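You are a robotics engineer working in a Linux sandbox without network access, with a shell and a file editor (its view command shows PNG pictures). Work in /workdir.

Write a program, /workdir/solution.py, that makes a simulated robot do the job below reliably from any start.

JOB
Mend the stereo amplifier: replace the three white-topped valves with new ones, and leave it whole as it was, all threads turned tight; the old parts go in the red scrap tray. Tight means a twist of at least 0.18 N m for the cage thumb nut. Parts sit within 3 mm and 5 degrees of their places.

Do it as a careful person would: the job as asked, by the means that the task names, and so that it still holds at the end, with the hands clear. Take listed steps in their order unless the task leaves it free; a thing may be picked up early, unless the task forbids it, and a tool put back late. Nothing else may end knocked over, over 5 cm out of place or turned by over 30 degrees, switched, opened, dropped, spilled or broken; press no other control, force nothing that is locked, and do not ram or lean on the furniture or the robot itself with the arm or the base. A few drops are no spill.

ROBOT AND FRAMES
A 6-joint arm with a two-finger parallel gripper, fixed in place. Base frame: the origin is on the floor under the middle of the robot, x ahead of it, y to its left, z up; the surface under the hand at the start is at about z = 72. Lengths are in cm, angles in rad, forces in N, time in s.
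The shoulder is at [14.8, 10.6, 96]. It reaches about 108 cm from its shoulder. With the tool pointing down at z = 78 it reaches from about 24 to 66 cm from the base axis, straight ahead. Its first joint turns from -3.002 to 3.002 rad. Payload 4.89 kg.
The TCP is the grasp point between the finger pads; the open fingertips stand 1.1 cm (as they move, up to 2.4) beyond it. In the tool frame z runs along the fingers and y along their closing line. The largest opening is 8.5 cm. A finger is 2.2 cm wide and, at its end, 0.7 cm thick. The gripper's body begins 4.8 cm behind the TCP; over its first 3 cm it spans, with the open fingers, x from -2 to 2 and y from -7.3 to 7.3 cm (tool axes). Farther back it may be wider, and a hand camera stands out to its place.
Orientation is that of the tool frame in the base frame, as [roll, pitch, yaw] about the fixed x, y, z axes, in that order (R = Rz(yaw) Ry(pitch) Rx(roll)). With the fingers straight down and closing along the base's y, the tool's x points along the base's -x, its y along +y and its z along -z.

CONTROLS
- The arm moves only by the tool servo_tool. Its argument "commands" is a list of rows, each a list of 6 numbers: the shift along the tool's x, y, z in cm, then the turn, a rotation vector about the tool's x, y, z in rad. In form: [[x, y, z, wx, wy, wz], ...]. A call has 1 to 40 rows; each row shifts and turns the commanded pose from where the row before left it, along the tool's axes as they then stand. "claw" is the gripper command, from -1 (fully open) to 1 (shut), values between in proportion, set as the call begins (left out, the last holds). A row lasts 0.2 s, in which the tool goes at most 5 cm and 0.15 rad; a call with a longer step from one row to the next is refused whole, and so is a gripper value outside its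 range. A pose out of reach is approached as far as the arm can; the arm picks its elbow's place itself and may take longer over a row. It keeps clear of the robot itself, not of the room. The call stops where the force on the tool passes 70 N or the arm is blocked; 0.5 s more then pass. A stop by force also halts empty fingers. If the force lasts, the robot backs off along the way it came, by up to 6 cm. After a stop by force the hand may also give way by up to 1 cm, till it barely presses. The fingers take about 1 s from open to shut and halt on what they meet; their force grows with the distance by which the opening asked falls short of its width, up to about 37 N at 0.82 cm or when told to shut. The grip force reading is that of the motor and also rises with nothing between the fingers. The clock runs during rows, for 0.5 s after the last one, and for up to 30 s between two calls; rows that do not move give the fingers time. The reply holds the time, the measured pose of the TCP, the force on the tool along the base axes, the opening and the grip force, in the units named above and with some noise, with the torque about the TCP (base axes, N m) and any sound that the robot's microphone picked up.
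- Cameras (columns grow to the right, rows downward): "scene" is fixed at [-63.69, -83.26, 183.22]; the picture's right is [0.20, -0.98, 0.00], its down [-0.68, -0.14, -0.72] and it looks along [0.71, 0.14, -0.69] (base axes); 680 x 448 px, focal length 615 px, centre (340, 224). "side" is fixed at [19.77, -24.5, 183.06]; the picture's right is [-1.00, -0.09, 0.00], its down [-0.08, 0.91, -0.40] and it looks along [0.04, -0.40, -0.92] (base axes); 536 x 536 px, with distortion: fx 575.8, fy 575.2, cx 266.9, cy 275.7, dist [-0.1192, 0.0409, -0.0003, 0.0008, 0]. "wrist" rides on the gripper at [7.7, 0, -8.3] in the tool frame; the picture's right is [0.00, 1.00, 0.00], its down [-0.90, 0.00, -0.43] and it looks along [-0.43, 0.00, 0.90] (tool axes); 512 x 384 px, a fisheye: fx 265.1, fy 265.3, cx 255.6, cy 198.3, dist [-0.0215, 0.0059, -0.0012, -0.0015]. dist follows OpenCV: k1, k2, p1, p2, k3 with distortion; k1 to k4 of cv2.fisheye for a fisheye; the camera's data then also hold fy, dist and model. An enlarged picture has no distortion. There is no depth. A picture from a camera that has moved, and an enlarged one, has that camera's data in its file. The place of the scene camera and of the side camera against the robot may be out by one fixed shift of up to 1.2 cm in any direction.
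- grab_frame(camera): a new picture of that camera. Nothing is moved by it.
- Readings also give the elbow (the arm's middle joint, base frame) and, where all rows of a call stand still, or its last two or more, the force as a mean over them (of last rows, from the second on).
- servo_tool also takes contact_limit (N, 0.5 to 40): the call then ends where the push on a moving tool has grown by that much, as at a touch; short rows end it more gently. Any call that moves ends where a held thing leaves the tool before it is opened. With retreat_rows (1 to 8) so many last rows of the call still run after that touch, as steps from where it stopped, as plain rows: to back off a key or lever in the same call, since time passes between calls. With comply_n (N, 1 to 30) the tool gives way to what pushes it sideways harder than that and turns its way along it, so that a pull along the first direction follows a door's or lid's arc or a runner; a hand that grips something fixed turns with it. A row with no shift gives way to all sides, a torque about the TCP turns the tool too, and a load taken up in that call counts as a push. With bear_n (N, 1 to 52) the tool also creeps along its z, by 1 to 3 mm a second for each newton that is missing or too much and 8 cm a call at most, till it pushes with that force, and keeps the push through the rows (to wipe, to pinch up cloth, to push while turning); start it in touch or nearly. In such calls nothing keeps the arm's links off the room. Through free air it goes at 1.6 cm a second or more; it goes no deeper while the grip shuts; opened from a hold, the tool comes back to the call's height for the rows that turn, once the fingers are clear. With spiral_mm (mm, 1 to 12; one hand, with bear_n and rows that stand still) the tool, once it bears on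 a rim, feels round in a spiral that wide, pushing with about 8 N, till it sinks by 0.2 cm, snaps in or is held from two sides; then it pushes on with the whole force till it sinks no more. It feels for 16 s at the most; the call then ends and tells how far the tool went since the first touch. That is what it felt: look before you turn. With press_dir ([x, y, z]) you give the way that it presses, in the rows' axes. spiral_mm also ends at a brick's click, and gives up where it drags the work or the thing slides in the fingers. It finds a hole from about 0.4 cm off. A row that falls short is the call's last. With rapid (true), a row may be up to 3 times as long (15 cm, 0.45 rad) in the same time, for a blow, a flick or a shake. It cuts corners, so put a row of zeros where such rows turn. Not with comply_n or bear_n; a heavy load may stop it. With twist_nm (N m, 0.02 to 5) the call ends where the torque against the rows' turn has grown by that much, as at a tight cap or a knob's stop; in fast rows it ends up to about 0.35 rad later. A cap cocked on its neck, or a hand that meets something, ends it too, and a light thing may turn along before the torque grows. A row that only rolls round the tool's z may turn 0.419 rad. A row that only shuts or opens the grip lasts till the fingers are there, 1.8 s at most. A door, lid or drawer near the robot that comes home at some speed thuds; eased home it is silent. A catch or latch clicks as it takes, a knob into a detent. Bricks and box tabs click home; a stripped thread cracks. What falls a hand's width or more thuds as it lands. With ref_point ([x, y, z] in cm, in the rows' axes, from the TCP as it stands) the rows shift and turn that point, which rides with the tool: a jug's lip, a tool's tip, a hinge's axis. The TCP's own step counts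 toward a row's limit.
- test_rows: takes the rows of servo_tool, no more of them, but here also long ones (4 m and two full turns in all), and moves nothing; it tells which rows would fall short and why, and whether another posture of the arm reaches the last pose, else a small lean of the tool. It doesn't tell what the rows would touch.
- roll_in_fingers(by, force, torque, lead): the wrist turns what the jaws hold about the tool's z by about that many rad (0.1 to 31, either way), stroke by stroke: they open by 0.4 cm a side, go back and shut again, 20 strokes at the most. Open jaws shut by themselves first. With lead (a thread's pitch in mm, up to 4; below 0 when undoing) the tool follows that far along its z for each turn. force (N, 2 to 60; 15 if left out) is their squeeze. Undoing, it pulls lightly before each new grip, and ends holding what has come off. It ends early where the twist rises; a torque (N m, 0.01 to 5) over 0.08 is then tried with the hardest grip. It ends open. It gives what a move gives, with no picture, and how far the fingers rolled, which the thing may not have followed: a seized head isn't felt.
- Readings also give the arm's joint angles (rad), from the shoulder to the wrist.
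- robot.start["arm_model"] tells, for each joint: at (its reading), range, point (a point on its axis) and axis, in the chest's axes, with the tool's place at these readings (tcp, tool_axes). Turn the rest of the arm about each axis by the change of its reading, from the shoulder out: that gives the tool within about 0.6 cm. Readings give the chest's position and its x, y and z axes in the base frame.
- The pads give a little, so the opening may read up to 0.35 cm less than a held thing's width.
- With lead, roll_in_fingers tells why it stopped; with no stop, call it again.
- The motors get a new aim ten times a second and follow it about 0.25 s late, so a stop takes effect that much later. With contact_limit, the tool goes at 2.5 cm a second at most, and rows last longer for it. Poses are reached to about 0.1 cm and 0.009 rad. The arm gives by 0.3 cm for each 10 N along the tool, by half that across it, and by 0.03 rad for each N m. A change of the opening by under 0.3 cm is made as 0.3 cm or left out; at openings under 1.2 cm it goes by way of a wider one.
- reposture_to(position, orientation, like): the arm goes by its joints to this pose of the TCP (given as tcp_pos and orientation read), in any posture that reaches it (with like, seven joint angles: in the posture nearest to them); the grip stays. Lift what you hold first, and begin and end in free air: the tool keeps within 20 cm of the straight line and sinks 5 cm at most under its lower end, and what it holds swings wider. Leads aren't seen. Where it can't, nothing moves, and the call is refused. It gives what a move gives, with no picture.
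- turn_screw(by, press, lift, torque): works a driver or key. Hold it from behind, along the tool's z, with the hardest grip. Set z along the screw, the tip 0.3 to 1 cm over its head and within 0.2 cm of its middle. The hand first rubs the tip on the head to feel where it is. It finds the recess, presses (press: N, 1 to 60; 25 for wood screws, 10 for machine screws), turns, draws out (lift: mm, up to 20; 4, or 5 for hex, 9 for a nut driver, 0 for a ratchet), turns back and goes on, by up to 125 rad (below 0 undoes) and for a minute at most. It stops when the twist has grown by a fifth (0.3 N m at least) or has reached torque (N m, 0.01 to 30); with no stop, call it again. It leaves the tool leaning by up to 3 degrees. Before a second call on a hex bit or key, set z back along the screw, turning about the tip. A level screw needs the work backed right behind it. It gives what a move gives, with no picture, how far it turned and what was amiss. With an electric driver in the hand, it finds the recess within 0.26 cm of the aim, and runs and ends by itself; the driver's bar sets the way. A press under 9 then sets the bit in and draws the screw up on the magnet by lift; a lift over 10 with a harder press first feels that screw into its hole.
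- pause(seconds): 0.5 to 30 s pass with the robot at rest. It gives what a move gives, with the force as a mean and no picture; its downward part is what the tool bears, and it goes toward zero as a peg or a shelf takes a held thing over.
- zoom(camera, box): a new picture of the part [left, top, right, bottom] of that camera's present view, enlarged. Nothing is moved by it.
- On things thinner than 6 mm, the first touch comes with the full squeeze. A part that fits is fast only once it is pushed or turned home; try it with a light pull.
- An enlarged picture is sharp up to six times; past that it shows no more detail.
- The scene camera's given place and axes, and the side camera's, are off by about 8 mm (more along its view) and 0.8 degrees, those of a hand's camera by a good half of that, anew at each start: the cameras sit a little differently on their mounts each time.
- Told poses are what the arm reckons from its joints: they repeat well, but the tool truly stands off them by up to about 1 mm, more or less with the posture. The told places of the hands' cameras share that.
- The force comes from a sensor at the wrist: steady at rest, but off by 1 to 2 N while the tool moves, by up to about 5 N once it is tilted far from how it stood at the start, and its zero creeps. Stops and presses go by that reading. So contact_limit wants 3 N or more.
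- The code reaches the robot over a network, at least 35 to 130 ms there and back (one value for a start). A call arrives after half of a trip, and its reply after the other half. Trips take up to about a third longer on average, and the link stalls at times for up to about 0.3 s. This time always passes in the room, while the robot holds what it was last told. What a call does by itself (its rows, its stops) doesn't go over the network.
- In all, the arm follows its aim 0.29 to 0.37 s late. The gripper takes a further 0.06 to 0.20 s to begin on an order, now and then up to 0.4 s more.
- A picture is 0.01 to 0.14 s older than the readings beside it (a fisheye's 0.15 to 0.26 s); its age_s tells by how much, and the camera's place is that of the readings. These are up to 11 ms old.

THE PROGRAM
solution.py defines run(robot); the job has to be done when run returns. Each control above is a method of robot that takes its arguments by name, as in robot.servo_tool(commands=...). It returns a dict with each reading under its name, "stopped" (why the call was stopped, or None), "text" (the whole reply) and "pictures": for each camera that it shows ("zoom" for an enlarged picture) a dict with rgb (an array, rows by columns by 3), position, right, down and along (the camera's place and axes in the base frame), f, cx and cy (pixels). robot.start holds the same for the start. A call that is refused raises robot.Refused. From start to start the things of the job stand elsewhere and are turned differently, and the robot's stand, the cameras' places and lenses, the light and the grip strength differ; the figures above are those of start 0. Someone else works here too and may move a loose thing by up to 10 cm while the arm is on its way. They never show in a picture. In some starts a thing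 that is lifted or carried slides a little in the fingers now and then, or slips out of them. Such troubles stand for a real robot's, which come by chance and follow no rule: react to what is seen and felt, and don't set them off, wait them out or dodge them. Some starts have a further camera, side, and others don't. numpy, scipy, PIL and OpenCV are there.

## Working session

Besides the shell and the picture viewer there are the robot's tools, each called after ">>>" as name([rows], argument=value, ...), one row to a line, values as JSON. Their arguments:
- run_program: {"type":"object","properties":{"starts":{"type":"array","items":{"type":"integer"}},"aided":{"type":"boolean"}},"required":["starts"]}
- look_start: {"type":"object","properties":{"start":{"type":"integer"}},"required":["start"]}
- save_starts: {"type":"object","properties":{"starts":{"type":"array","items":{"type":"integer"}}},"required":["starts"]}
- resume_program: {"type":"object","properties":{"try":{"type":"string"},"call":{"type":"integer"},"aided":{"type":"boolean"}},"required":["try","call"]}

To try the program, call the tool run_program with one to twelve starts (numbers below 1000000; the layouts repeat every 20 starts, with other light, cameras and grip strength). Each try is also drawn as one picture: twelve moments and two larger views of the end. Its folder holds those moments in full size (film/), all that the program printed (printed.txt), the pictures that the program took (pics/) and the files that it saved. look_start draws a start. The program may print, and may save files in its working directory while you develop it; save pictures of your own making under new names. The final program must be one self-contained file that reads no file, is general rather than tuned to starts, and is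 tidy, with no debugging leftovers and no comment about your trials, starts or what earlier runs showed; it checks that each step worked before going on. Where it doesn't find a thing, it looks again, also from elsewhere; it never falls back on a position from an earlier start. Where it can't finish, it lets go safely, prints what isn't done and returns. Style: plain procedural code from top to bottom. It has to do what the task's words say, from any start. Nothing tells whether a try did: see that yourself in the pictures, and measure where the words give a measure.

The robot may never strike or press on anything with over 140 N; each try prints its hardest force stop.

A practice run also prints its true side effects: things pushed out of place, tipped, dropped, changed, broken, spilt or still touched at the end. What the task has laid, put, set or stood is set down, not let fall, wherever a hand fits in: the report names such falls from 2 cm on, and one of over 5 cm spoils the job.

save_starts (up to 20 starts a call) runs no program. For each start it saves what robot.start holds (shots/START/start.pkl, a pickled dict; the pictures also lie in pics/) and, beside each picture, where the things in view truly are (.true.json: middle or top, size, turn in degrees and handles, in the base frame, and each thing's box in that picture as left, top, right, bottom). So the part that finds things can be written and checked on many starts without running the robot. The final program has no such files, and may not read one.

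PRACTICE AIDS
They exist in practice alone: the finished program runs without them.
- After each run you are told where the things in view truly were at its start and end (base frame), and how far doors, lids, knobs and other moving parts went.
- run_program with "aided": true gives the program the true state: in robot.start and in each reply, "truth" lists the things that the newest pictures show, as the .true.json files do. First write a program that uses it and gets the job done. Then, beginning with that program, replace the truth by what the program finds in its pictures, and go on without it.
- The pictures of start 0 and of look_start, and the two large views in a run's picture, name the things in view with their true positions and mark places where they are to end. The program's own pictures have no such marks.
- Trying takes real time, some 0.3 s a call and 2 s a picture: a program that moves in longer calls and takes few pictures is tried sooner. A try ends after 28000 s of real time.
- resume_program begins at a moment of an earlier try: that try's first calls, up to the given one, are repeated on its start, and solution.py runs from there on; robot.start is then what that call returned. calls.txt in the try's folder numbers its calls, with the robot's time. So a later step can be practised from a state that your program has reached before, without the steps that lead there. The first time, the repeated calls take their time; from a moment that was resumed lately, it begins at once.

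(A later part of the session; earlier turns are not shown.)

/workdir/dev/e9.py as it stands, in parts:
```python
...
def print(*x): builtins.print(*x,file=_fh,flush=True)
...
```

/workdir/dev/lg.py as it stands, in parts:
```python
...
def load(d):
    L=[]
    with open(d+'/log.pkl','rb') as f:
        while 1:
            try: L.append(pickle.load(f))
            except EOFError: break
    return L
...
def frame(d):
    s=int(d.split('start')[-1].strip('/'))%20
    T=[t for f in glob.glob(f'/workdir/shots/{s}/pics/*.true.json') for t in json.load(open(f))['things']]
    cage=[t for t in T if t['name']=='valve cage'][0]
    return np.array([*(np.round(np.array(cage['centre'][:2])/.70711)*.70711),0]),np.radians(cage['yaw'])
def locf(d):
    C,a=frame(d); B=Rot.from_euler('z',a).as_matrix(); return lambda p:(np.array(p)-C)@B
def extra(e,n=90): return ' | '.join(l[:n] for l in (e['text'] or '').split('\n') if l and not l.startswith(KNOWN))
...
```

View /workdir/v/a.png

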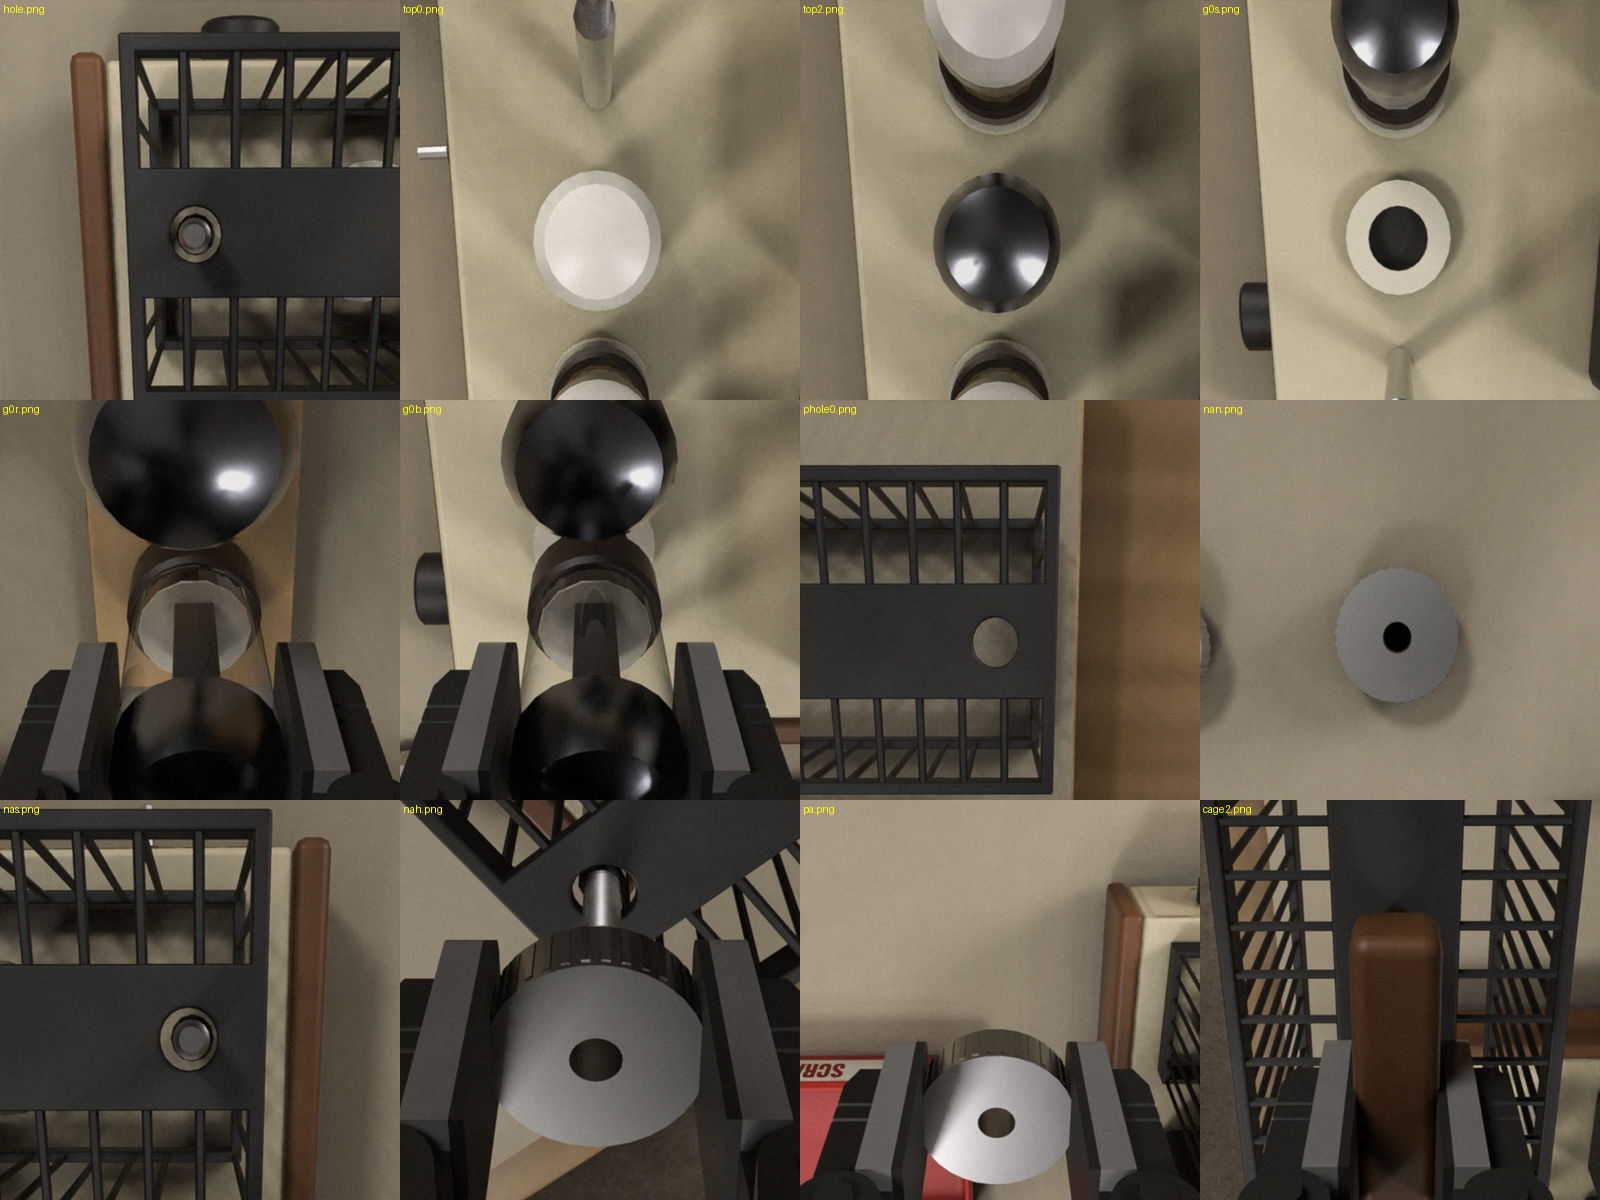

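View /workdir/v/b.png

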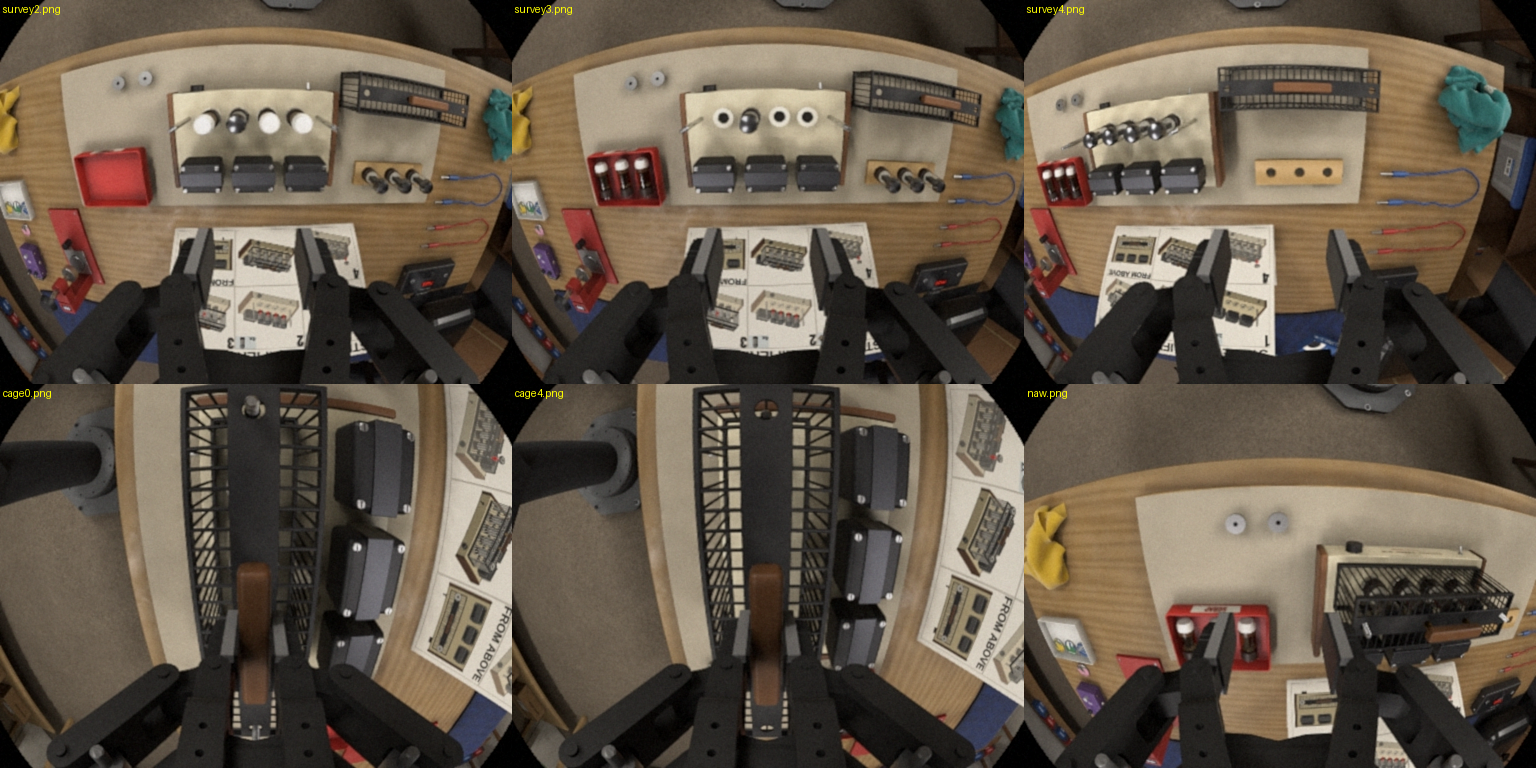

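```bash
cd /workdir
python3 - <<'EOF'
import sys; sys.path.insert(0,'dev')
from lg import *
for s in (4,7,9,11,12,13,14,16):
    d=f'runs/009_start{s}'; L=load(d); loc=locf(d); out=[]
    for i,e in enumerate(L):
        if e['tcp_pos'] is None: continue
        st=' '.join(e['stack'])
        if 'new:142' in st: out.append(f"\n  G{e['finger_force']:.0f} touch {e['tcp_pos'][2]}")
        if 'new:144' in st: out.append(f"{e['tcp_pos'][2]}/{e['force'][2]:.0f}"+('*' if 'snap' in e['text'] else ''))
    print(s,' '.join(out))
print([ (i,extra(e)) for i,e in enumerate(L) if e['tcp_pos'] and 'heard' in e['text']][:8])
EOF
grep -h "^lay" runs/009_start{7,16}/dbg.txt | cut -c1-100; grep -h "^put\|^cage\|^touch" runs/009_start{7,16}/dbg.txt | cut -c1-100
```

```text
4 
  G35 touch 100.96 
  G35 touch 89.99 
  G35 touch 101.03 
  G35 touch 89.98 
  G34 touch 101.03 
  G35 touch 89.94
7 
  G31 touch 101.0 
  G31 touch 89.98 
  G30 touch 100.9 
  G31 touch 89.98 
  G31 touch 101.0 
  G31 touch 89.98
9 
  G35 touch 101.01 
  G34 touch 89.96 
  G33 touch 100.97 
  G34 touch 89.95 
  G34 touch 101.04 
  G34 touch 89.98
11 
  G38 touch 101.04 
  G39 touch 89.98 
  G39 touch 101.06 
  G39 touch 90.03 
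  G39 touch 100.97 
  G39 touch 90.02
12 
  G39 touch 101.01 
  G38 touch 89.94 
  G38 touch 101.0 
  G38 touch 89.97 
  G37 touch 100.94 
  G38 touch 89.91
13 
  G38 touch 100.99 
  G38 touch 89.97 
  G38 touch 101.0 
  G38 touch 89.96 
  G38 touch 101.01 
  G38 touch 89.97
14 
  G31 touch 100.97 
  G31 touch 89.97 
  G31 touch 100.98 
  G31 touch 89.97 
  G30 touch 100.98 
  G31 touch 89.98
16 
  G45 touch 100.93 
  G45 touch 89.92 
  G45 touch 100.97 
  G44 touch 89.93 
  G45 touch 100.96 
  G44 touch 89.96
[(142, 'heard: pop'), (162, 'heard: pop'), (182, 'heard: pop'), (225, 'heard: snap'), (254, 'heard: snap'), (283, 'heard: snap')]
lay 273.2 p [34.9, 9.38, 80.17] tilt [0.592, -0.596] F [-1.3, -2.2, -0.8] T [-0.02, -0.26, 0.23] w 3
lay 307.2 p [29.95, 9.3, 80.24] tilt [0.595, -0.596] F [-0.8, -1.6, -0.9] T [-0.02, -0.17, 0.14] w 3
lay 340.1 p [24.95, 9.29, 80.27] tilt [0.594, -0.597] F [-0.7, -2.3, -1.3] T [-0.01, -0.22, 0.21] w 
lay 280.2 p [35.03, 9.25, 80.1] tilt [0.598, -0.59] F [4.1, -0.8, 3.2] T [0.18, 0.41, -0.35] w 3.08 
lay 310.4 p [30.01, 9.23, 80.14] tilt [0.595, -0.596] F [4.1, -0.2, 3.1] T [0.18, 0.42, -0.41] w 3.0
lay 341.9 p [24.97, 9.38, 80.07] tilt [0.596, -0.599] F [4.3, -0.3, 2.6] T [0.24, 0.47, -0.35] w 3.1
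put 120.7 p [20.02, -8.02, 77.45] tilt [-0.004, 0.002] F [-0.5, 0.2, 0.3] T [-0.03, -0.08, -0.02] w 
put 210.9 p [25.97, -7.98, 77.52] tilt [0.003, -0.0] F [-0.4, 0.1, 0.4] T [-0.02, -0.06, -0.01] w 2.
put 234.8 p [-28.55, -4.94, 88.01] tilt [-0.002, 0.003] F [-0.4, -0.1, -2.3] T [0.0, -0.06, -0.02] w
touch 378.6 p [6.85, 0.04, 88.18] tilt [-0.0, -0.003] F [-0.3, 0.5, 0.7] T [-0.09, -0.03, -0.02] w 3
touch 420.2 p [-2.38, 0.03, 88.32] tilt [0.001, -0.001] F [-0.3, 0.9, 0.0] T [0.0, -0.04, -0.02] w 3
touch 461.9 p [-6.95, -0.02, 88.24] tilt [-0.001, -0.002] F [-0.6, 0.3, 0.9] T [0.0, -0.1, -0.01] w 
cage 501.0 p [-0.11, -0.1, 95.9] tilt [0.004, 0.002] F [0.3, 0.2, -2.0] T [-0.04, 0.04, -0.03] w 1.3
cage 506.0 p [-0.06, -0.07, 93.13] tilt [0.004, 0.002] F [0.4, 0.3, -1.6] T [-0.06, 0.05, -0.02] w 1
touch 531.1 p [-10.69, -0.04, 92.98] tilt [0.003, 0.002] F [0.1, -0.4, 0.6] T [-0.02, 0.15, -0.02] w
touch 638.7 p [10.89, -0.01, 93.06] tilt [-0.004, -0.003] F [-0.1, 0.1, 1.3] T [-0.12, -0.02, -0.02]
put 125.5 p [20.02, -8.02, 77.47] tilt [0.001, -0.0] F [0.2, -0.1, 0.3] T [0.0, 0.03, 0.0] w 2.76 45
put 214.9 p [26.07, -7.99, 77.5] tilt [-0.0, -0.0] F [-0.1, -0.3, 0.1] T [0.02, 0.0, 0.0] w 2.76 45.
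put 241.3 p [-28.53, -4.91, 87.99] tilt [-0.002, -0.002] F [0.1, 0.2, -2.3] T [-0.03, -0.03, -0.01] 
touch 380.5 p [6.94, 0.09, 88.18] tilt [0.004, -0.001] F [0.7, 0.0, 0.7] T [-0.07, 0.03, -0.01] w 3.
touch 419.9 p [-2.33, 0.06, 88.28] tilt [0.003, -0.006] F [0.3, -0.7, 0.2] T [0.0, 0.0, -0.01] w 3.0
touch 461.2 p [-6.94, -0.0, 88.29] tilt [0.005, 0.002] F [1.3, 0.7, 0.2] T [-0.02, -0.03, -0.02] w 3
cage 501.6 p [-0.07, -0.06, 95.9] tilt [0.001, -0.004] F [0.1, 0.1, -2.6] T [-0.01, 0.01, 0.02] w 1.
cage 506.6 p [-0.07, -0.12, 93.22] tilt [-0.0, -0.003] F [0.3, 0.1, -2.3] T [-0.03, 0.02, 0.0] w 1.4
touch 533.9 p [-10.75, 0.06, 92.97] tilt [0.004, 0.002] F [0.2, 0.0, 0.0] T [0.02, 0.15, -0.02] w 2.
touch 645.6 p [10.82, -0.04, 94.03] tilt [0.003, -0.001] F [0.2, -0.4, 0.4] T [-0.04, 0.01, 0.0] w 2
```

```bash
cd /workdir; python3 - <<'EOF'
import sys; sys.path.insert(0,'dev')
from lg import *
for s in (4,7,9,11,12,13,14,16):
    d=f'runs/009_start{s}'; L=load(d); loc=locf(d); out=[]
    for i,e in enumerate(L):
        if e['tcp_pos'] is None: continue
        st=' '.join(e['stack'])
        if 'new:143' in st: out.append(f"| G{e['finger_force']:.0f} {e['tcp_pos'][2]}:")
        if 'new:145' in st: out.append(f"{e['tcp_pos'][2]-87:.2f}/{e['force'][2]:.0f}"+('*' if 'snap' in e['text'] else ''))
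    print(s,' '.join(out))
EOF
```

```text
4 | G35 88.33: 1.35/3 1.23/5 1.15/8 1.11/11 0.97/13 0.93/17 0.88/20 0.55/17* | G35 88.35: 1.34/4 1.26/7 1.22/11 1.17/13 1.06/16 0.97/20 0.65/15* | G35 88.34: 1.34/5 1.29/8 1.25/11 1.11/14 1.09/16 1.02/20 0.69/18*
7 | G31 88.18: 1.18/5 1.13/7 1.07/11 0.93/13 0.92/16 0.86/19 0.54/16* | G31 88.32: 1.24/2 1.12/5 1.08/8 1.04/12 0.96/14 0.86/18 0.53/14* | G30 88.24: 1.19/4 1.13/6 1.09/10 0.97/13 0.91/16 0.85/19 0.54/16*
9 | G34 88.23: 1.22/4 1.18/8 1.10/11 1.08/13 0.96/16 0.90/19 0.55/15* | G34 88.24: 1.22/5 1.17/8 1.13/11 1.00/14 0.99/16 0.91/19 0.58/18* | G34 88.18: 1.16/4 1.10/8 1.06/11 1.02/13 0.90/16 0.83/20 0.50/16*
11 | G39 88.06: 1.08/4 1.05/7 0.99/11 0.87/14 0.85/16 0.78/21 0.48/16* | G39 88.33: 1.23/3 1.15/5 1.08/9 1.05/13 0.93/15 0.88/19 0.53/15* | G39 88.09: 1.08/5 1.02/9 0.98/12 0.87/13 0.81/17 0.46/14*
12 | G38 88.24: 1.23/6 1.18/8 1.11/12 1.08/14 0.97/17 0.88/21 0.57/17* | G38 88.23: 1.21/5 1.14/9 1.10/12 1.06/14 0.94/17 0.88/21 0.57/16* | G38 88.15: 1.15/5 1.10/8 1.06/12 0.95/15 0.90/18 0.53/15*
13 | G38 88.15: 1.14/4 1.10/7 1.05/11 0.95/12 0.91/15 0.50/14* | G37 88.19: 1.18/5 1.10/8 1.07/11 0.93/13 0.91/16 0.56/13* | G37 88.2: 1.17/5 1.12/8 1.08/12 0.96/12 0.92/16 0.54/14*
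14 | G30 88.13: 1.12/3 1.03/7 1.00/10 0.90/12 0.89/14 0.81/18 0.47/14* | G31 88.17: 1.17/4 1.12/6 1.06/9 1.03/12 0.91/14 0.84/19 0.51/14* | G30 88.27: 1.28/3 1.21/6 1.16/9 1.02/12 1.00/14 0.92/18 0.60/18*
16 | G44 88.18: 1.18/4 1.10/6 1.05/10 1.04/12 0.93/14 0.86/18 0.52/15* | G44 88.28: 1.23/3 1.15/5 1.13/8 1.08/12 0.96/15 0.91/17 0.55/14* | G45 88.29: 1.29/2 1.19/5 1.16/8 1.09/13 0.97/15 0.92/17 0.59/16*
```

```bash
cd /workdir
mkdir -p src; cat > dev/vis0.py <<'EOF'
import numpy as np, cv2, pickle, sys, glob
from scipy.spatial.transform import Rotation as Rot
from scipy.optimize import least_squares
np.set_printoptions(precision=3,suppress=True,linewidth=200)
def view_of(pic, mount=np.zeros(6)):
    axes = np.array([pic['right'], pic['down'], pic['along']], float).T
    return dict(pic, image=pic['rgb'].astype(np.float32), eye=pic['position'] + axes @ mount[3:],
                axes=axes @ Rot.from_rotvec(mount[:3]).as_matrix(), told=axes)
def pixels(view, points):
    x, y, z = np.moveaxis((points - view['eye']) @ view['axes'], -1, 0)
    k = view.get('dist')
    if view.get('model') == 'fisheye':
        r = np.hypot(x, y) + 1e-9
        t = np.arctan2(r, z)
        scale = t * np.polyval([*k[::-1], 1], t * t) / r
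    else:
        scale = 1 / np.maximum(z, 1e-3)
        if k is not None and np.any(k):
            r2 = np.minimum((x * x + y * y) * scale ** 2, 1.0)
            scale = scale * (1 + k[0] * r2 + k[1] * r2 ** 2)
    return view['f'] * x * scale + view['cx'], view.get('fy', view['f']) * y * scale + view['cy']
def sample(view, points, off=0):
    u, v = pixels(view, points)
    return cv2.remap(view['image'], u.astype(np.float32)+off, v.astype(np.float32)+off, cv2.INTER_LINEAR, borderMode=cv2.BORDER_REPLICATE)
def flat(view, centre, half, step, B=np.eye(3)):
    g = np.arange(-round(half / step), round(half / step) + 1) * step
    X, Y = np.meshgrid(g, g)
    return sample(view, centre + X[..., None] * B[:, 0] + Y[..., None] * B[:, 1]), g
EOF
python3 - <<'EOF'
import sys; sys.path.insert(0,'dev')
from vis0 import *
from lg import frame
# radial profiles about true centres to read ring radii
def show(d,name,P,half):
    C,a=frame(d); B=Rot.from_euler('z',a).as_matrix()
    pic,p,R=pickle.load(open(f'{d}/{name}.pkl','rb')); v=view_of(pic)
    im,g=flat(v,C+B@np.array(P,float),half,half/200,B)
    return np.clip(im,0,255).astype(np.uint8)[::-1]
d='runs/009_start7'
pic=pickle.load(open(f'{d}/cal0.pkl','rb'))[0]; print({k:v for k,v in pic.items() if k!='rgb'})
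rows=[[show(d,'survey2',(0,3,z),20) for z in (80,86.3)],[show(d,'survey',(0,3,89.9),20),show(d,'survey4',(-29,5,76),20)]]
im=np.vstack([np.hstack(r) for r in rows]); im=cv2.resize(im,None,fx=1.6,fy=1.6,interpolation=cv2.INTER_CUBIC)
cv2.imwrite('v/a.png',im[:,:,::-1])
EOF
```

```text
{'position': array([ 40.92, -49.58, 107.36]), 'right': array([ 0.71,  0.71, -0.  ]), 'down': array([ 0.64, -0.64,  0.43]), 'along': array([ 0.3, -0.3, -0.9]), 'f': 1041.6, 'cx': 268.3, 'cy': 782.2, 'age_s': 0.174}
```

View /workdir/v/a.png

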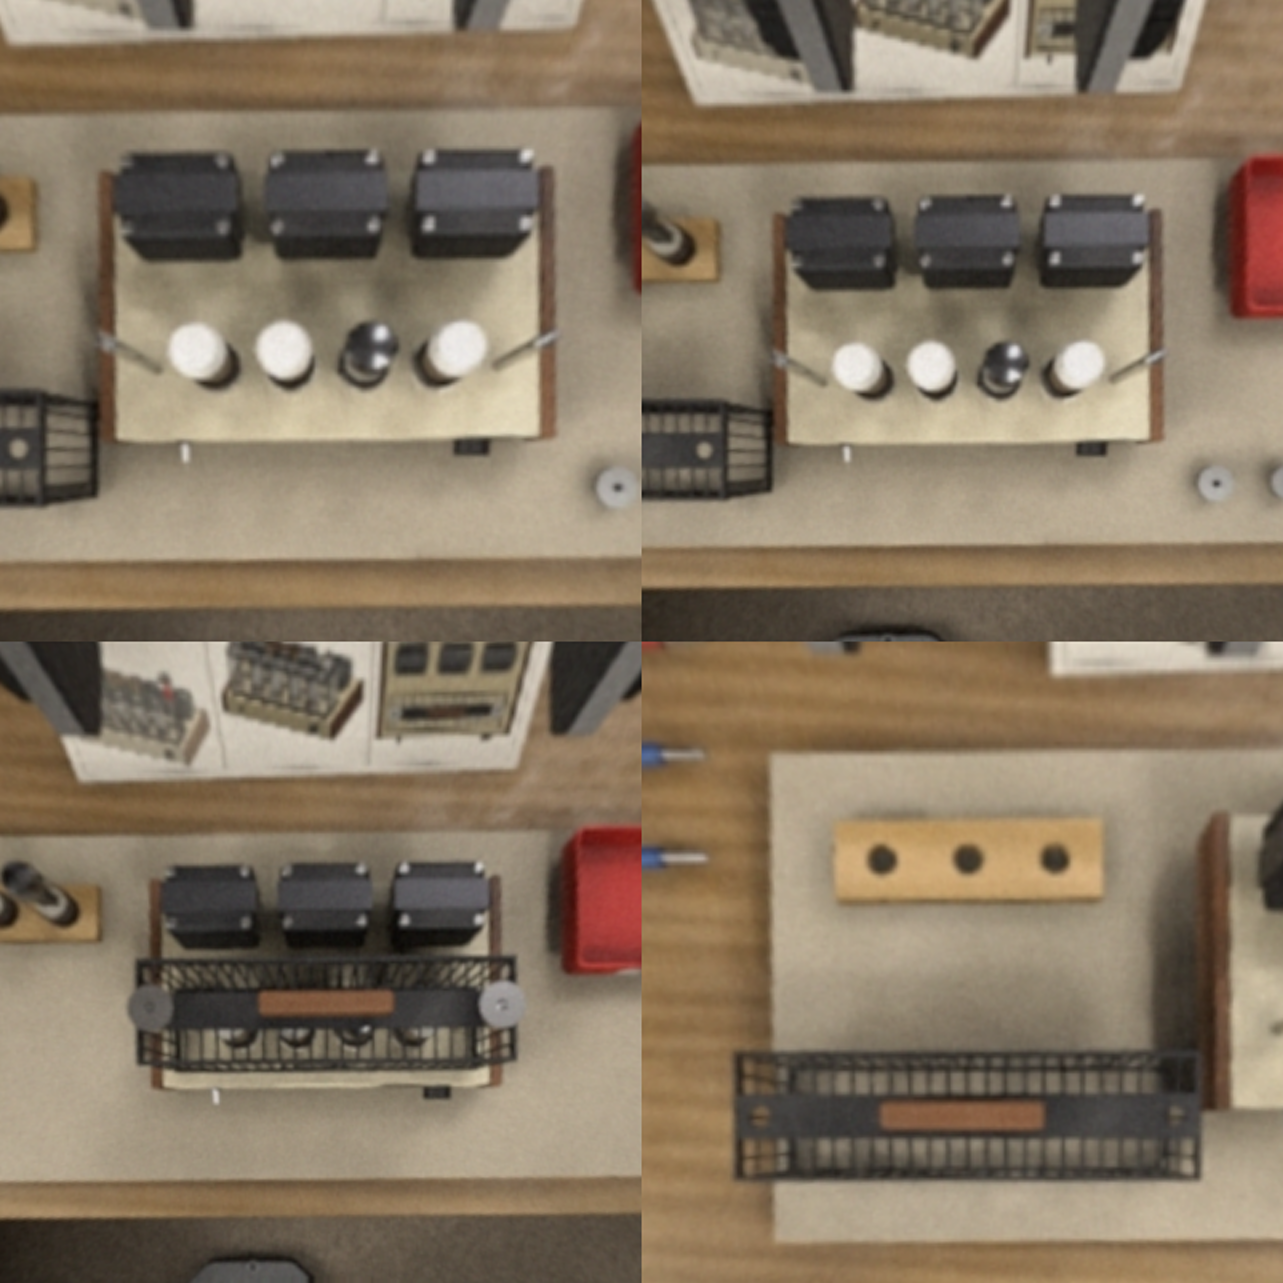

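```bash
cd /workdir; cat > src/a_head.py <<'EOF'
"""Replaces the white-topped valves of the stereo amplifier and closes it again.

Lengths are in cm. The pose of a thing is (x, y, z, yaw) of the middle of its underside. The
amplifier's own origin lies midway between its two studs, x along the valves, y to the back.
"""
import cv2
import numpy as np
from scipy.optimize import least_squares
from scipy.spatial.transform import Rotation

UP = np.array([0.0, 0.0, 1.0])
STILL = [0.0] * 6
BENCH_Z = 72 + 2.8  # top of the repair board, until it has been felt

# The amplifier and its parts; heights are above the board.
STUD_X = (-10.8, 10.8)
SOCKET_X = (-6.9, -2.3, 2.3, 6.9)
HOLDER_X = (-5.5, 0.0, 5.5)
DECK, STUD_TOP = 5.2, 16.6
CAGE_PLATE, CAGE_TOP = 9.9, 12.8
NUT_HEIGHT, NUT_WIDTH, HANDLE_WIDTH = 1.4, 2.75, 1.4
VALVE_LENGTH, VALVE_WIDTH, VALVE_IN_SOCKET, VALVE_IN_HOLDER = 8.5, 3.1, 5.3, 0.5
TRAY_FLOOR, TRAY_HALF = 0.4, (8.2, 5.7)

# Shapes as boxes: x from, x to, y from, y to, z from, z to, colour.
BEIGE, CREAM, BLACK, MESH = (170, 160, 138), (195, 187, 150), (48, 47, 50), (72, 68, 58)
WALNUT, CHERRY, PINE, RED = (98, 62, 42), (142, 92, 62), (185, 145, 85), (175, 45, 42)
AMPLIFIER = [(-13.6, 13.6, -4.4, 12.3, 0, DECK, CREAM),
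             (-14.5, -13.6, -4.5, 12.5, 0, 5.4, WALNUT), (13.6, 14.5, -4.5, 12.5, 0, 5.4, WALNUT),
             *[(x - 3.2, x + 3.2, 6.2, 11.2, DECK, 11.2, BLACK) for x in (-8, 0, 8)]]
CAGE = [(-12.2, 12.2, -3.4, 3.4, 0, 9.8, MESH), (-12.2, 12.2, -1.3, 1.3, 9.8, CAGE_PLATE, BLACK),
        (-3.5, 3.5, -0.7, 0.7, 11.4, CAGE_TOP, CHERRY)]
VALVE_ROW = [(x - 1.4, x + 1.4, -1.4, 1.4, DECK, 13.8, None) for x in SOCKET_X]
CLOSED_AMPLIFIER = AMPLIFIER + [(*box[:4], box[4] + DECK, box[5] + DECK, box[6]) for box in CAGE]
OPEN_AMPLIFIER = AMPLIFIER + VALVE_ROW + [(x - .3, x + .3, -.3, .3, DECK, STUD_TOP, None) for x in STUD_X]
HOLDER = [(-8.4, 8.4, -2.5, 2.5, 0, 1.2, PINE), *[(x - 1.3, x + 1.3, -1.3, 1.3, 1.2, 9, MESH) for x in HOLDER_X]]
TRAY = [(-8.2, 8.2, -5.7, 5.7, 0, TRAY_FLOOR, RED),
        *[(-8.6, 8.6, y - .2, y + .2, 0, 3.5, RED) for y in (-5.9, 5.9)],
        *[(x - .2, x + .2, -5.7, 5.7, 0, 3.5, RED) for x in (-8.4, 8.4)]]

# Round features as circles: radius, and height above the point that is sought.
NUT_RINGS = [(1.39, 0), (0.31, 0)]
STUD_RINGS = [(0.3, -0.1), (0.2, 0)]
HOLE_RINGS = [(0.55, 0)]
SOCKET_RINGS = [(1.55, 0), (0.87, 0)]
VALVE_RINGS = [(1.55, -1.6), (1.25, -0.9)]
EOF
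cat > src/b_vision.py <<'EOF'


# ---------------------------------------------------------------- pictures

def turned(yaw):
    return Rotation.from_euler('z', yaw).as_matrix()


def at(pose, x, y, z):
    """The point (x, y, z) of a thing, in the base frame."""
    return pose[:3] + turned(pose[3]) @ np.array([x, y, z], float)


def within(pose, points):
    """Base-frame points in a thing's own frame."""
    return (points - pose[:3]) @ turned(pose[3])


def view_of(picture, mount=np.zeros(6)):
    """A picture with its camera's place; mount corrects that by a turn and a shift in the camera's axes."""
    axes = np.array([picture['right'], picture['down'], picture['along']], float).T
    return dict(picture, eye=picture['position'] + axes @ mount[3:],
                axes=axes @ Rotation.from_rotvec(mount[:3]).as_matrix())


def pixels(view, points):
    x, y, z = np.moveaxis((points - view['eye']) @ view['axes'], -1, 0)
    k = view.get('dist')
    if view.get('model') == 'fisheye':
        radius = np.hypot(x, y) + 1e-9
        angle = np.arctan2(radius, z)
        scale = angle * np.polyval([*k[::-1], 1], angle ** 2) / radius
    else:
        scale = 1 / np.maximum(z, 1e-3)
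        if k is not None:
            square = np.minimum((x * x + y * y) * scale ** 2, 1)
            scale = scale * (1 + k[0] * square + k[1] * square ** 2)
    return view['f'] * x * scale + view['cx'], view.get('fy', view['f']) * y * scale + view['cy']


def sample(view, image, points, border=cv2.BORDER_REPLICATE):
    """The image's values at a two-dimensional array of points."""
    u, v = pixels(view, points)
    return cv2.remap(image, u.astype(np.float32), v.astype(np.float32), cv2.INTER_LINEAR, borderMode=border)


def level_grid(centre, half, step, axes=np.eye(3)):
    ticks = np.arange(-round(half / step), round(half / step) + 1) * step
    x, y = np.meshgrid(ticks, ticks)
    return centre + x[..., None] * axes[:, 0] + y[..., None] * axes[:, 1]


def softened(view, image, point, blur):
    """The image blurred by so many cm at that point."""
    return cv2.GaussianBlur(image, (0, 0), max(blur * view['f'] / np.linalg.norm(point - view['eye']), 0.5))


def tones(rgb):
    """Brightness and two hues, on scales where light and colour cast only add a constant."""
    r, g, b = np.moveaxis(np.log(np.asarray(rgb, np.float32) + 12), -1, 0)
    return np.stack([(r + g + b) / 3, 1.5 * (r - g), 1.5 * (g - b)], -1)


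# ---------------------------------------------------------------- finding shapes

def skin(shape, spacing):
    """Points on a shape and on the board round it, with their tones."""
    low, high = np.min([box[0:4:2] for box in shape], 0) - 3, np.max([box[1:4:2] for box in shape], 0) + 3
    points, colours = [], []
    for box in [(low[0], high[0], low[1], high[1], 0, 0, BEIGE)] + [box for box in shape if box[6]]:
        ends = np.reshape(box[:6], (3, 2))
        ticks = [np.linspace(a, b, 2 * int(np.ceil((b - a) / spacing)) + 1)[1::2] for a, b in ends]
        for axis, side in ((0, 0), (0, 1), (1, 0), (1, 1), (2, 1)):
            if axis == 2 or ends[2, 1] - ends[2, 0] > 1:
                face = [[ends[axis, side] + 0.02 * (side - 0.5)] if i == axis else ticks[i] for i in range(3)]
                points += np.stack(np.meshgrid(*face), -1).reshape(-1, 3).tolist()
                colours += [np.multiply(box[6], 1 if axis == 2 else 0.75)] * (len(points) - len(colours))
    return np.array(points), tones(colours)


def unhidden(shape, points, eye):
    """Which points are not covered by the shape itself, seen from eye."""
    ends = np.array([box[:6] for box in shape], float).reshape(-1, 3, 2)
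    cuts = (ends[None] - points[:, None, :, None]) / (eye - points + 1e-9)[:, None, :, None]
    enter, leave = cuts.min(3).max(2), cuts.max(3).min(2)
    return ~((enter < leave) & (leave > 0)).any(1)


def likeness(view, image, points, wanted, poses):
    """For each pose, the share of the shape's pattern that the picture shows there."""
    cos, sin = np.cos(poses[:, 3:]), np.sin(poses[:, 3:])
    x, y, z = points.T
    placed = np.stack([cos * x - sin * y + poses[:, :1], sin * x + cos * y + poses[:, 1:2], z + poses[:, 2:3]], -1)
    seen = sample(view, image, placed, cv2.BORDER_CONSTANT)
    seen = seen - seen.mean(1, keepdims=True)
    wanted = wanted - wanted.mean(0)
    power = (wanted ** 2).sum()
    return np.einsum('ijk,jk->i', seen, wanted) / np.sqrt(power * np.maximum((seen ** 2).sum((1, 2)), power / 4))


def refine_shape(view, image, shape, surface, pose):
    points, wanted = surface
    moves = np.stack(np.meshgrid([0, -1, 1], [0, -1, 1], [0], [0, -0.08, 0.08]), -1).reshape(-1, 4)
    for step in (1.5, 0.7, 0.3, 0.12):
        shown = unhidden(shape, points, within(pose, view['eye']))
        soft = softened(view, image, pose[:3], 0.15 + step / 2)
        for _ in range(6):
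            scores = likeness(view, soft, points[shown], wanted[shown], pose + step * moves)
            pose = pose + step * moves[scores.argmax()]
            if scores.argmax() == 0:
                break
    return scores.max(), pose


def find_shape(view, shape, centre, reach, yaws=np.arange(-np.pi, np.pi, np.pi / 12)):
    """Score and pose of the best match of a shape that stands within reach of centre."""
    image = tones(view['rgb'])
    soft = softened(view, image, centre, 1.2)
    places = level_grid(centre, reach, 2.5).reshape(-1, 3)
    places = places[np.linalg.norm(places - centre, axis=1) <= reach]
    points, wanted = skin(shape, 2.5)
    guesses = []
    for yaw in yaws:
        shown = unhidden(shape, points, within(np.r_[centre, yaw], view['eye']))
        poses = np.c_[places, np.full(len(places), yaw)]
        scores = likeness(view, soft, points[shown], wanted[shown], poses)
        guesses.append((scores.max(), poses[scores.argmax()]))
    guesses.sort(key=lambda guess: -guess[0])
    surface = skin(shape, 0.8)
    return max((refine_shape(view, image, shape, surface, pose) for _, pose in guesses[:6]), key=lambda fit: fit[0])


# ---------------------------------------------------------------- finding circles

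def ring_map(view, image, centre, reach, step, ring, axes):
    """For each place round centre, the share of a circle's outline that shows as an edge."""
    radius, height = ring
    margin = int(radius / step) + 4
    grid = level_grid(centre + height * axes[:, 2], (round(reach / step) + margin) * step, step, axes)
    level = sample(view, image, grid)
    dx, dy = (cv2.Sobel(level, cv2.CV_32F, *order) / 8 for order in ((1, 0), (0, 1)))
    power = (dx * dx + dy * dy).sum(-1) + 0.02 ** 2
    x, y = np.meshgrid(*[np.arange(-margin, margin + 1)] * 2)
    band = np.exp(-0.5 * (np.hypot(x, y) - radius / step) ** 2)
    twice = 2 * np.arctan2(y, x)
    share = sum(cv2.filter2D(edge.sum(-1) / power, -1, band * wave / band.sum())
                for edge, wave in ((dx * dx - dy * dy, np.cos(twice)), (2 * dx * dy, np.sin(twice))))
    return share[margin:-margin, margin:-margin]


def ring_edge(view, image, centre, ring, axes, span):
    """The points of the sharpest edge near a circle, relative to its centre in its plane."""
    radius, height = ring
    angles = np.linspace(0, 2 * np.pi, 72, endpoint=False)
    spokes = np.c_[np.cos(angles), np.sin(angles)]
    radii = radius + np.linspace(-span, span, 25)
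    profile = sample(view, image, centre + height * axes[:, 2] + radii[:, None] * (spokes @ axes[:, :2].T)[:, None])
    slope = np.linalg.norm(profile[:, 4:] - profile[:, :-4], axis=-1)
    peak = slope.argmax(1)
    good = (peak > 0) & (peak < slope.shape[1] - 1) & (slope.max(1) > 0.02)
    return (radii[2:-2][peak, None] * spokes)[good]


def find_rings(view, rings, guess, reach, heights=(0,), axes=np.eye(3)):
    """Score and centre of the best set of coaxial circles near guess, trying these changes of height."""
    step = max(0.03, reach / 120, np.linalg.norm(guess - view['eye']) / view['f'])
    image = softened(view, np.log(view['rgb'].astype(np.float32) + 25), guess, 0.6 * step)
    score, centre = -1, guess
    for height in heights:
        ray = guess - view['eye']
        middle = guess + ray * height / (ray @ axes[:, 2])
        share = np.mean([ring_map(view, image, middle, reach, step, ring, axes) for ring in rings], 0)
        if share.max() > score:
            score, centre = share.max(), level_grid(middle, reach, step, axes).reshape(-1, 3)[share.argmax()]
    for span in (0.04 + 2 * step, 0.03 + step):
        edges = [ring_edge(view, image, centre, ring, axes, span) for ring in rings]
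        if sum(map(len, edges)) < 20:
            return 0, centre
        fit = least_squares(lambda c: np.concatenate([np.linalg.norm(edge - c[:2], axis=1) - radius
                                                      for edge, radius in zip(edges, c[2:])]),
                            [0, 0, *[ring[0] for ring in rings]], loss='cauchy', f_scale=0.015)
        centre = centre + axes[:, :2] @ fit.x[:2]
        rings = [(radius, ring[1]) for radius, ring in zip(fit.x[2:], rings)]
    DBG['rings'] = [round(r[0], 3) for r in rings]  #D
    return score, centre


def fit_mount(sightings, points, height=None):
    """The wrist camera's mount and the points that agree best with its (picture, index, point seen) sightings."""
    rays = [(view['eye'], view['axes'], np.array([view['right'], view['down'], view['along']]).T, view['position'],
             index, seen) for view, index, seen in sightings]

    def errors(guess):
        turn, found = Rotation.from_rotvec(guess[:3]).as_matrix(), guess[6:].reshape(-1, 3)
        misses = []
        for eye, axes, told, position, index, seen in rays:
            ray = told @ turn @ axes.T @ (seen - eye)
            misses += list(np.cross(found[index] - position - told @ guess[3:6], ray / np.linalg.norm(ray)) / 0.015)
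        level = found[:, 2] - (found[:, 2].mean() if height is None else height)
        return np.r_[misses, guess[:3] / 0.012, guess[3:6] / 0.5, level / 0.04]

    fit = least_squares(errors, np.r_[np.zeros(6), np.ravel(points)], x_scale=np.r_[[0.01] * 3, [0.3] * (3 + np.size(points))])
    fit = least_squares(errors, fit.x, loss='soft_l1', f_scale=2.0, x_scale='jac')
    miss = np.linalg.norm(fit.fun[:3 * len(rays)].reshape(-1, 3), axis=1) * 0.015
    return fit.x[:6], fit.x[6:].reshape(-1, 3), miss
EOF
cat > dev/off.py <<'EOF'
import sys,pickle,glob,time; sys.path.insert(0,'/workdir/dev')
DBG={}
exec(open('/workdir/src/a_head.py').read()); exec(open('/workdir/src/b_vision.py').read())
from lg import frame
def true(d):
    C,a=frame(d); return np.r_[C[:2],74.8,a]
def pk(d,n): return pickle.load(open(f'{d}/{n}.pkl','rb'))
DIRS=sorted(glob.glob('/workdir/runs/008_start*'))+sorted(glob.glob('/workdir/runs/009_start*'))
wrap=lambda a:(a+np.pi)%(2*np.pi)-np.pi
EOF
cat > dev/t1.py <<'EOF'
from off import *
for s in range(20):
    st=pickle.load(open(f'/workdir/shots/{s}/start.pkl','rb')); T=true(f'x_start{s}'); out=''
    for cam,pic in st['pictures'].items():
        v=view_of(pic); t=time.time()
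        c=v['eye']+v['axes'][:,2]*(BENCH_Z-v['eye'][2])/v['axes'][2,2]
        sc,p=find_shape(v,CLOSED_AMPLIFIER,c,50 if cam!='wrist' else 35)
        e=within(T,p[:3]); out+=f" | {cam} {sc:.2f} {e[0]:5.1f} {e[1]:5.1f} {np.degrees(wrap(p[3]-T[3])):4.0f} c{np.linalg.norm(c-T[:3]):.0f} {time.time()-t:.0f}s"
    print(s,out)
EOF
cd dev; python3 t1.py
```

```text
0  | scene 0.75  -5.0  -0.1    0 c25 1s | wrist 0.47 -79.2  18.7   86 c60 1s | side 0.57   0.3   1.2    0 c11 1s
1  | scene 0.74  -1.3   2.9    0 c32 1s | wrist 0.55 -44.7  35.8   21 c43 1s | side 0.65  -0.2   0.9    0 c7 1s
2  | scene 0.77  -0.6   1.1   -0 c17 1s | wrist 0.46 -43.7  23.5   94 c51 1s | side 0.68  -0.5   1.2    0 c5 1s
3  | scene 0.77   0.2   0.4    0 c24 1s | wrist 0.53 -48.7  11.1  149 c7 1s | side 0.54 -25.8 -17.8  178 c3 1s
4  | scene 0.69   0.9   0.8   -1 c24 1s | wrist 0.54 -45.7  37.7   92 c55 1s | side 0.60  -0.3  -0.9    0 c7 1s
5  | scene 0.72  -2.6  -1.3    1 c25 1s | wrist 0.42 -56.4  38.4  -24 c32 1s | side 0.73  -0.3   1.0    0 c4 1s
6  | scene 0.72   1.4   0.1   -1 c26 1s | wrist 0.70  -0.2   0.2    1 c9 1s | side 0.67   0.5  -0.3    1 c9 1s
7  | scene 0.77   0.4   0.7    0 c13 1s | wrist 0.49 -63.3  18.3   37 c35 1s | side 0.70  -1.1   0.4    0 c9 1s
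8  | scene 0.78  -1.1   1.1    0 c24 1s | wrist 0.58  -0.1   0.4    0 c21 1s | side 0.58  -0.3   0.7    1 c4 1s
9  | scene 0.74  -1.3   0.5    0 c15 1s | wrist 0.52 -41.6  21.9   79 c18 1s | side 0.61   0.4  -1.5    1 c9 1s
10  | scene 0.58  -0.5   0.1    1 c34 1s | wrist 0.63   0.3   0.1    1 c10 1s | side 0.54  -2.3  57.1   14 c11 1s
11  | scene 0.64   0.3   0.5    0 c22 1s | wrist 0.79   0.4   0.5    0 c12 1s | side 0.52 -22.4 -39.4 -131 c8 1s
12  | scene 0.76  -0.3  -0.0    0 c26 1s | wrist 0.48 -57.1  39.1  -43 c46 1s | side 0.64   0.3  -0.1    1 c5 1s
13  | scene 0.71  -0.8   0.3    0 c28 1s | wrist 0.57   0.1   0.3    0 c11 1s | side 0.53  17.7  56.7   -7 c7 1s
14  | scene 0.49  -2.4   0.5    0 c19 1s | wrist 0.53   0.4  -0.2   29 c20 1s | side 0.55   0.5   0.9    0 c3 1s
15  | scene 0.74  -0.8   1.8   -0 c24 1s | wrist 0.56  17.8   1.1  179 c18 1s | side 0.61   0.3   1.1    0 c9 1s
16  | scene 0.80   0.0   1.1   -1 c13 1s | wrist 0.48 -44.8  37.2   94 c50 1s | side 0.67   0.7   1.5    0 c12 1s
17  | scene 0.76  -1.8   0.0    0 c30 1s | wrist 0.45 -39.1  38.6   57 c26 1s | side 0.64  -0.8  -0.2    1 c7 1s
18  | scene 0.65   0.1   0.0    0 c23 1s | wrist 0.74  -0.1  -0.0   -0 c16 1s | side 0.66   0.1   0.9    1 c38 1s
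19  | scene 0.75  -0.1  -1.6    0 c24 1s | wrist 0.50 -60.8  41.5  -46 c55 1s | side 0.59  -0.3   0.1    0 c8 1s
```

```bash
cd /workdir/dev; cat > t2.py <<'EOF'
from off import *
np.set_printoptions(precision=2,suppress=True,linewidth=200)
M={}
for d in DIRS:
    T=true(d); obs=[]; out=[]
    for n in range(8):
        pic,p,R=pk(d,f'cal{n}'); v=view_of(pic); k=int(n>=4)
        sc,c=find_rings(v,NUT_RINGS,at(T,STUD_X[k],0,16.5),1.5,np.arange(-1.2,1.3,.4))
        obs.append((v,k,c)); out.append(f"{sc:.2f}")
    m,P,miss=fit_mount(obs,[at(T,x,0,16.5) for x in STUD_X],91.3)
    obs=[]; out=[]; rr=[]
    for n in range(8):
        pic,p,R=pk(d,f'cal{n}'); v=view_of(pic,m); k=int(n>=4)
        sc,c=find_rings(v,NUT_RINGS,P[k],.3)
        obs.append((v,k,c)); out.append(sc); rr.append(DBG['rings'])
    m,P,miss=fit_mount(obs,P,91.3); M[d]=m
    print(d[-11:],'sc',np.round([min(out),max(out)],2),'r',np.mean(rr,0).round(3),np.std(rr,0).round(3),'mount',np.r_[m[:3]*100,m[3:]].round(2),'miss',(miss.max()*10).round(2),'err mm',(10*(within(T,P)-[[-10.8,0,16.5],[10.8,0,16.5]]))[:,:2].ravel().round(1))
pickle.dump(M,open('mounts.pkl','wb'))
EOF
time python3 t2.py
```

```text
/008_start1 sc [0.6  0.76] r [1.41 0.33] [0. 0.] mount [-0.51 -1.09 -0.11 -0.2  -0.01  0.62] miss 0.22 err mm [-0.5 -0.7 -0.5 -1. ]
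008_start10 sc [0.6  0.76] r [1.41 0.33] [0. 0.] mount [-0.57 -0.27 -0.41  0.07 -0.3   0.75] miss 0.22 err mm [-0.3 -0.9 -0.3 -0.7]
008_start15 sc [0.58 0.83] r [1.41 0.33] [0. 0.] mount [-0.02  0.49 -0.32  0.2  -0.1   1.13] miss 0.11 err mm [-0.4 -0.7 -0.5 -0.7]
008_start18 sc [0.59 0.76] r [1.41 0.33] [0.01 0.  ] mount [-0.08  0.21 -0.01 -0.5  -0.29 -0.6 ] miss 0.12 err mm [-0.1  0.7  0.1  0.7]
/008_start2 sc [0.64 0.79] r [1.41 0.33] [0.01 0.  ] mount [ 0.02 -0.24  0.54 -0.16  0.18  0.27] miss 0.14 err mm [ 0.1 -0.7  0.2 -0.6]
/008_start3 sc [0.56 0.77] r [1.41 0.33] [0.01 0.01] mount [ 0.25 -0.17 -0.07  0.56  0.15 -0.55] miss 0.21 err mm [ 0.7 -0.1  0.6 -0.2]
/008_start5 sc [0.62 0.8 ] r [1.41 0.33] [0.01 0.  ] mount [-0.07  0.61 -0.03 -0.22  0.37  0.16] miss 0.1 err mm [0.4 0.1 0.6 0.1]
/008_start8 sc [0.63 0.82] r [1.41 0.33] [0. 0.] mount [ 0.04 -0.39 -0.02  0.29 -0.36  0.1 ] miss 0.15 err mm [ 0.2 -0.2  0.1 -0. ]
009_start11 sc [0.62 0.8 ] r [1.41 0.33] [0. 0.] mount [-0.42  0.58  0.47  0.06 -0.22  0.16] miss 0.19 err mm [ 0.  -0.3 -0.2 -0.2]
009_start12 sc [0.6  0.82] r [1.41 0.33] [0.01 0.01] mount [ 0.15  0.71  0.06 -0.13 -0.2   0.06] miss 0.21 err mm [ 0.  -0.  -0.3  0. ]
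009_start13 sc [0.59 0.85] r [1.41 0.33] [0.01 0.  ] mount [ 0.59 -0.13  0.48  0.16  0.15 -0.25] miss 0.18 err mm [ 0.1 -0.2  0.3 -0.1]
009_start14 sc [0.58 0.83] r [1.41 0.33] [0.01 0.  ] mount [-0.6   0.51  0.09 -0.15 -0.2   0.02] miss 0.23 err mm [ 0.1 -0.5  0.2 -0.4]
009_start16 sc [0.59 0.77] r [1.41 0.33] [0.01 0.  ] mount [ 0.49  0.63 -0.56 -0.18 -0.19  0.25] miss 0.1 err mm [-0.3  0.2 -0.3  0.2]
009_start17 sc [0.6 0.8] r [1.4  0.33] [0.01 0.  ] mount [ 0.36 -0.14 -0.55 -0.03  0.25  0.1 ] miss 0.15 err mm [ 0.5 -0.8  0.3 -1.1]
/009_start4 sc [0.59 0.84] r [1.41 0.33] [0.01 0.  ] mount [-0.43  0.81 -0.35  0.13  0.08 -0.1 ] miss 0.2 err mm [-0.7  0.4 -0.7  0.4]
/009_start6 sc [0.58 0.75] r [1.41 0.33] [0.01 0.01] mount [-0.27 -0.66  0.69  0.25 -0.36 -0.04] miss 0.12 err mm [-0.5 -0.3 -0.5 -0.1]
/009_start7 sc [0.6  0.73] r [1.41 0.33] [0.   0.01] mount [ 0.25  0.31  1.27 -0.01  0.1  -0.75] miss 0.08 err mm [ 1.2 -0.7  1.3 -1.1]
/009_start9 sc [0.64 0.82] r [1.4  0.33] [0.01 0.  ] mount [-0.52 -0.08 -0.82  0.17  0.74 -0.71] miss 0.19 err mm [-1.  -0.  -1.1 -0.1]
real	0m23.490s
user	0m20.098s
sys	0m0.903s
```

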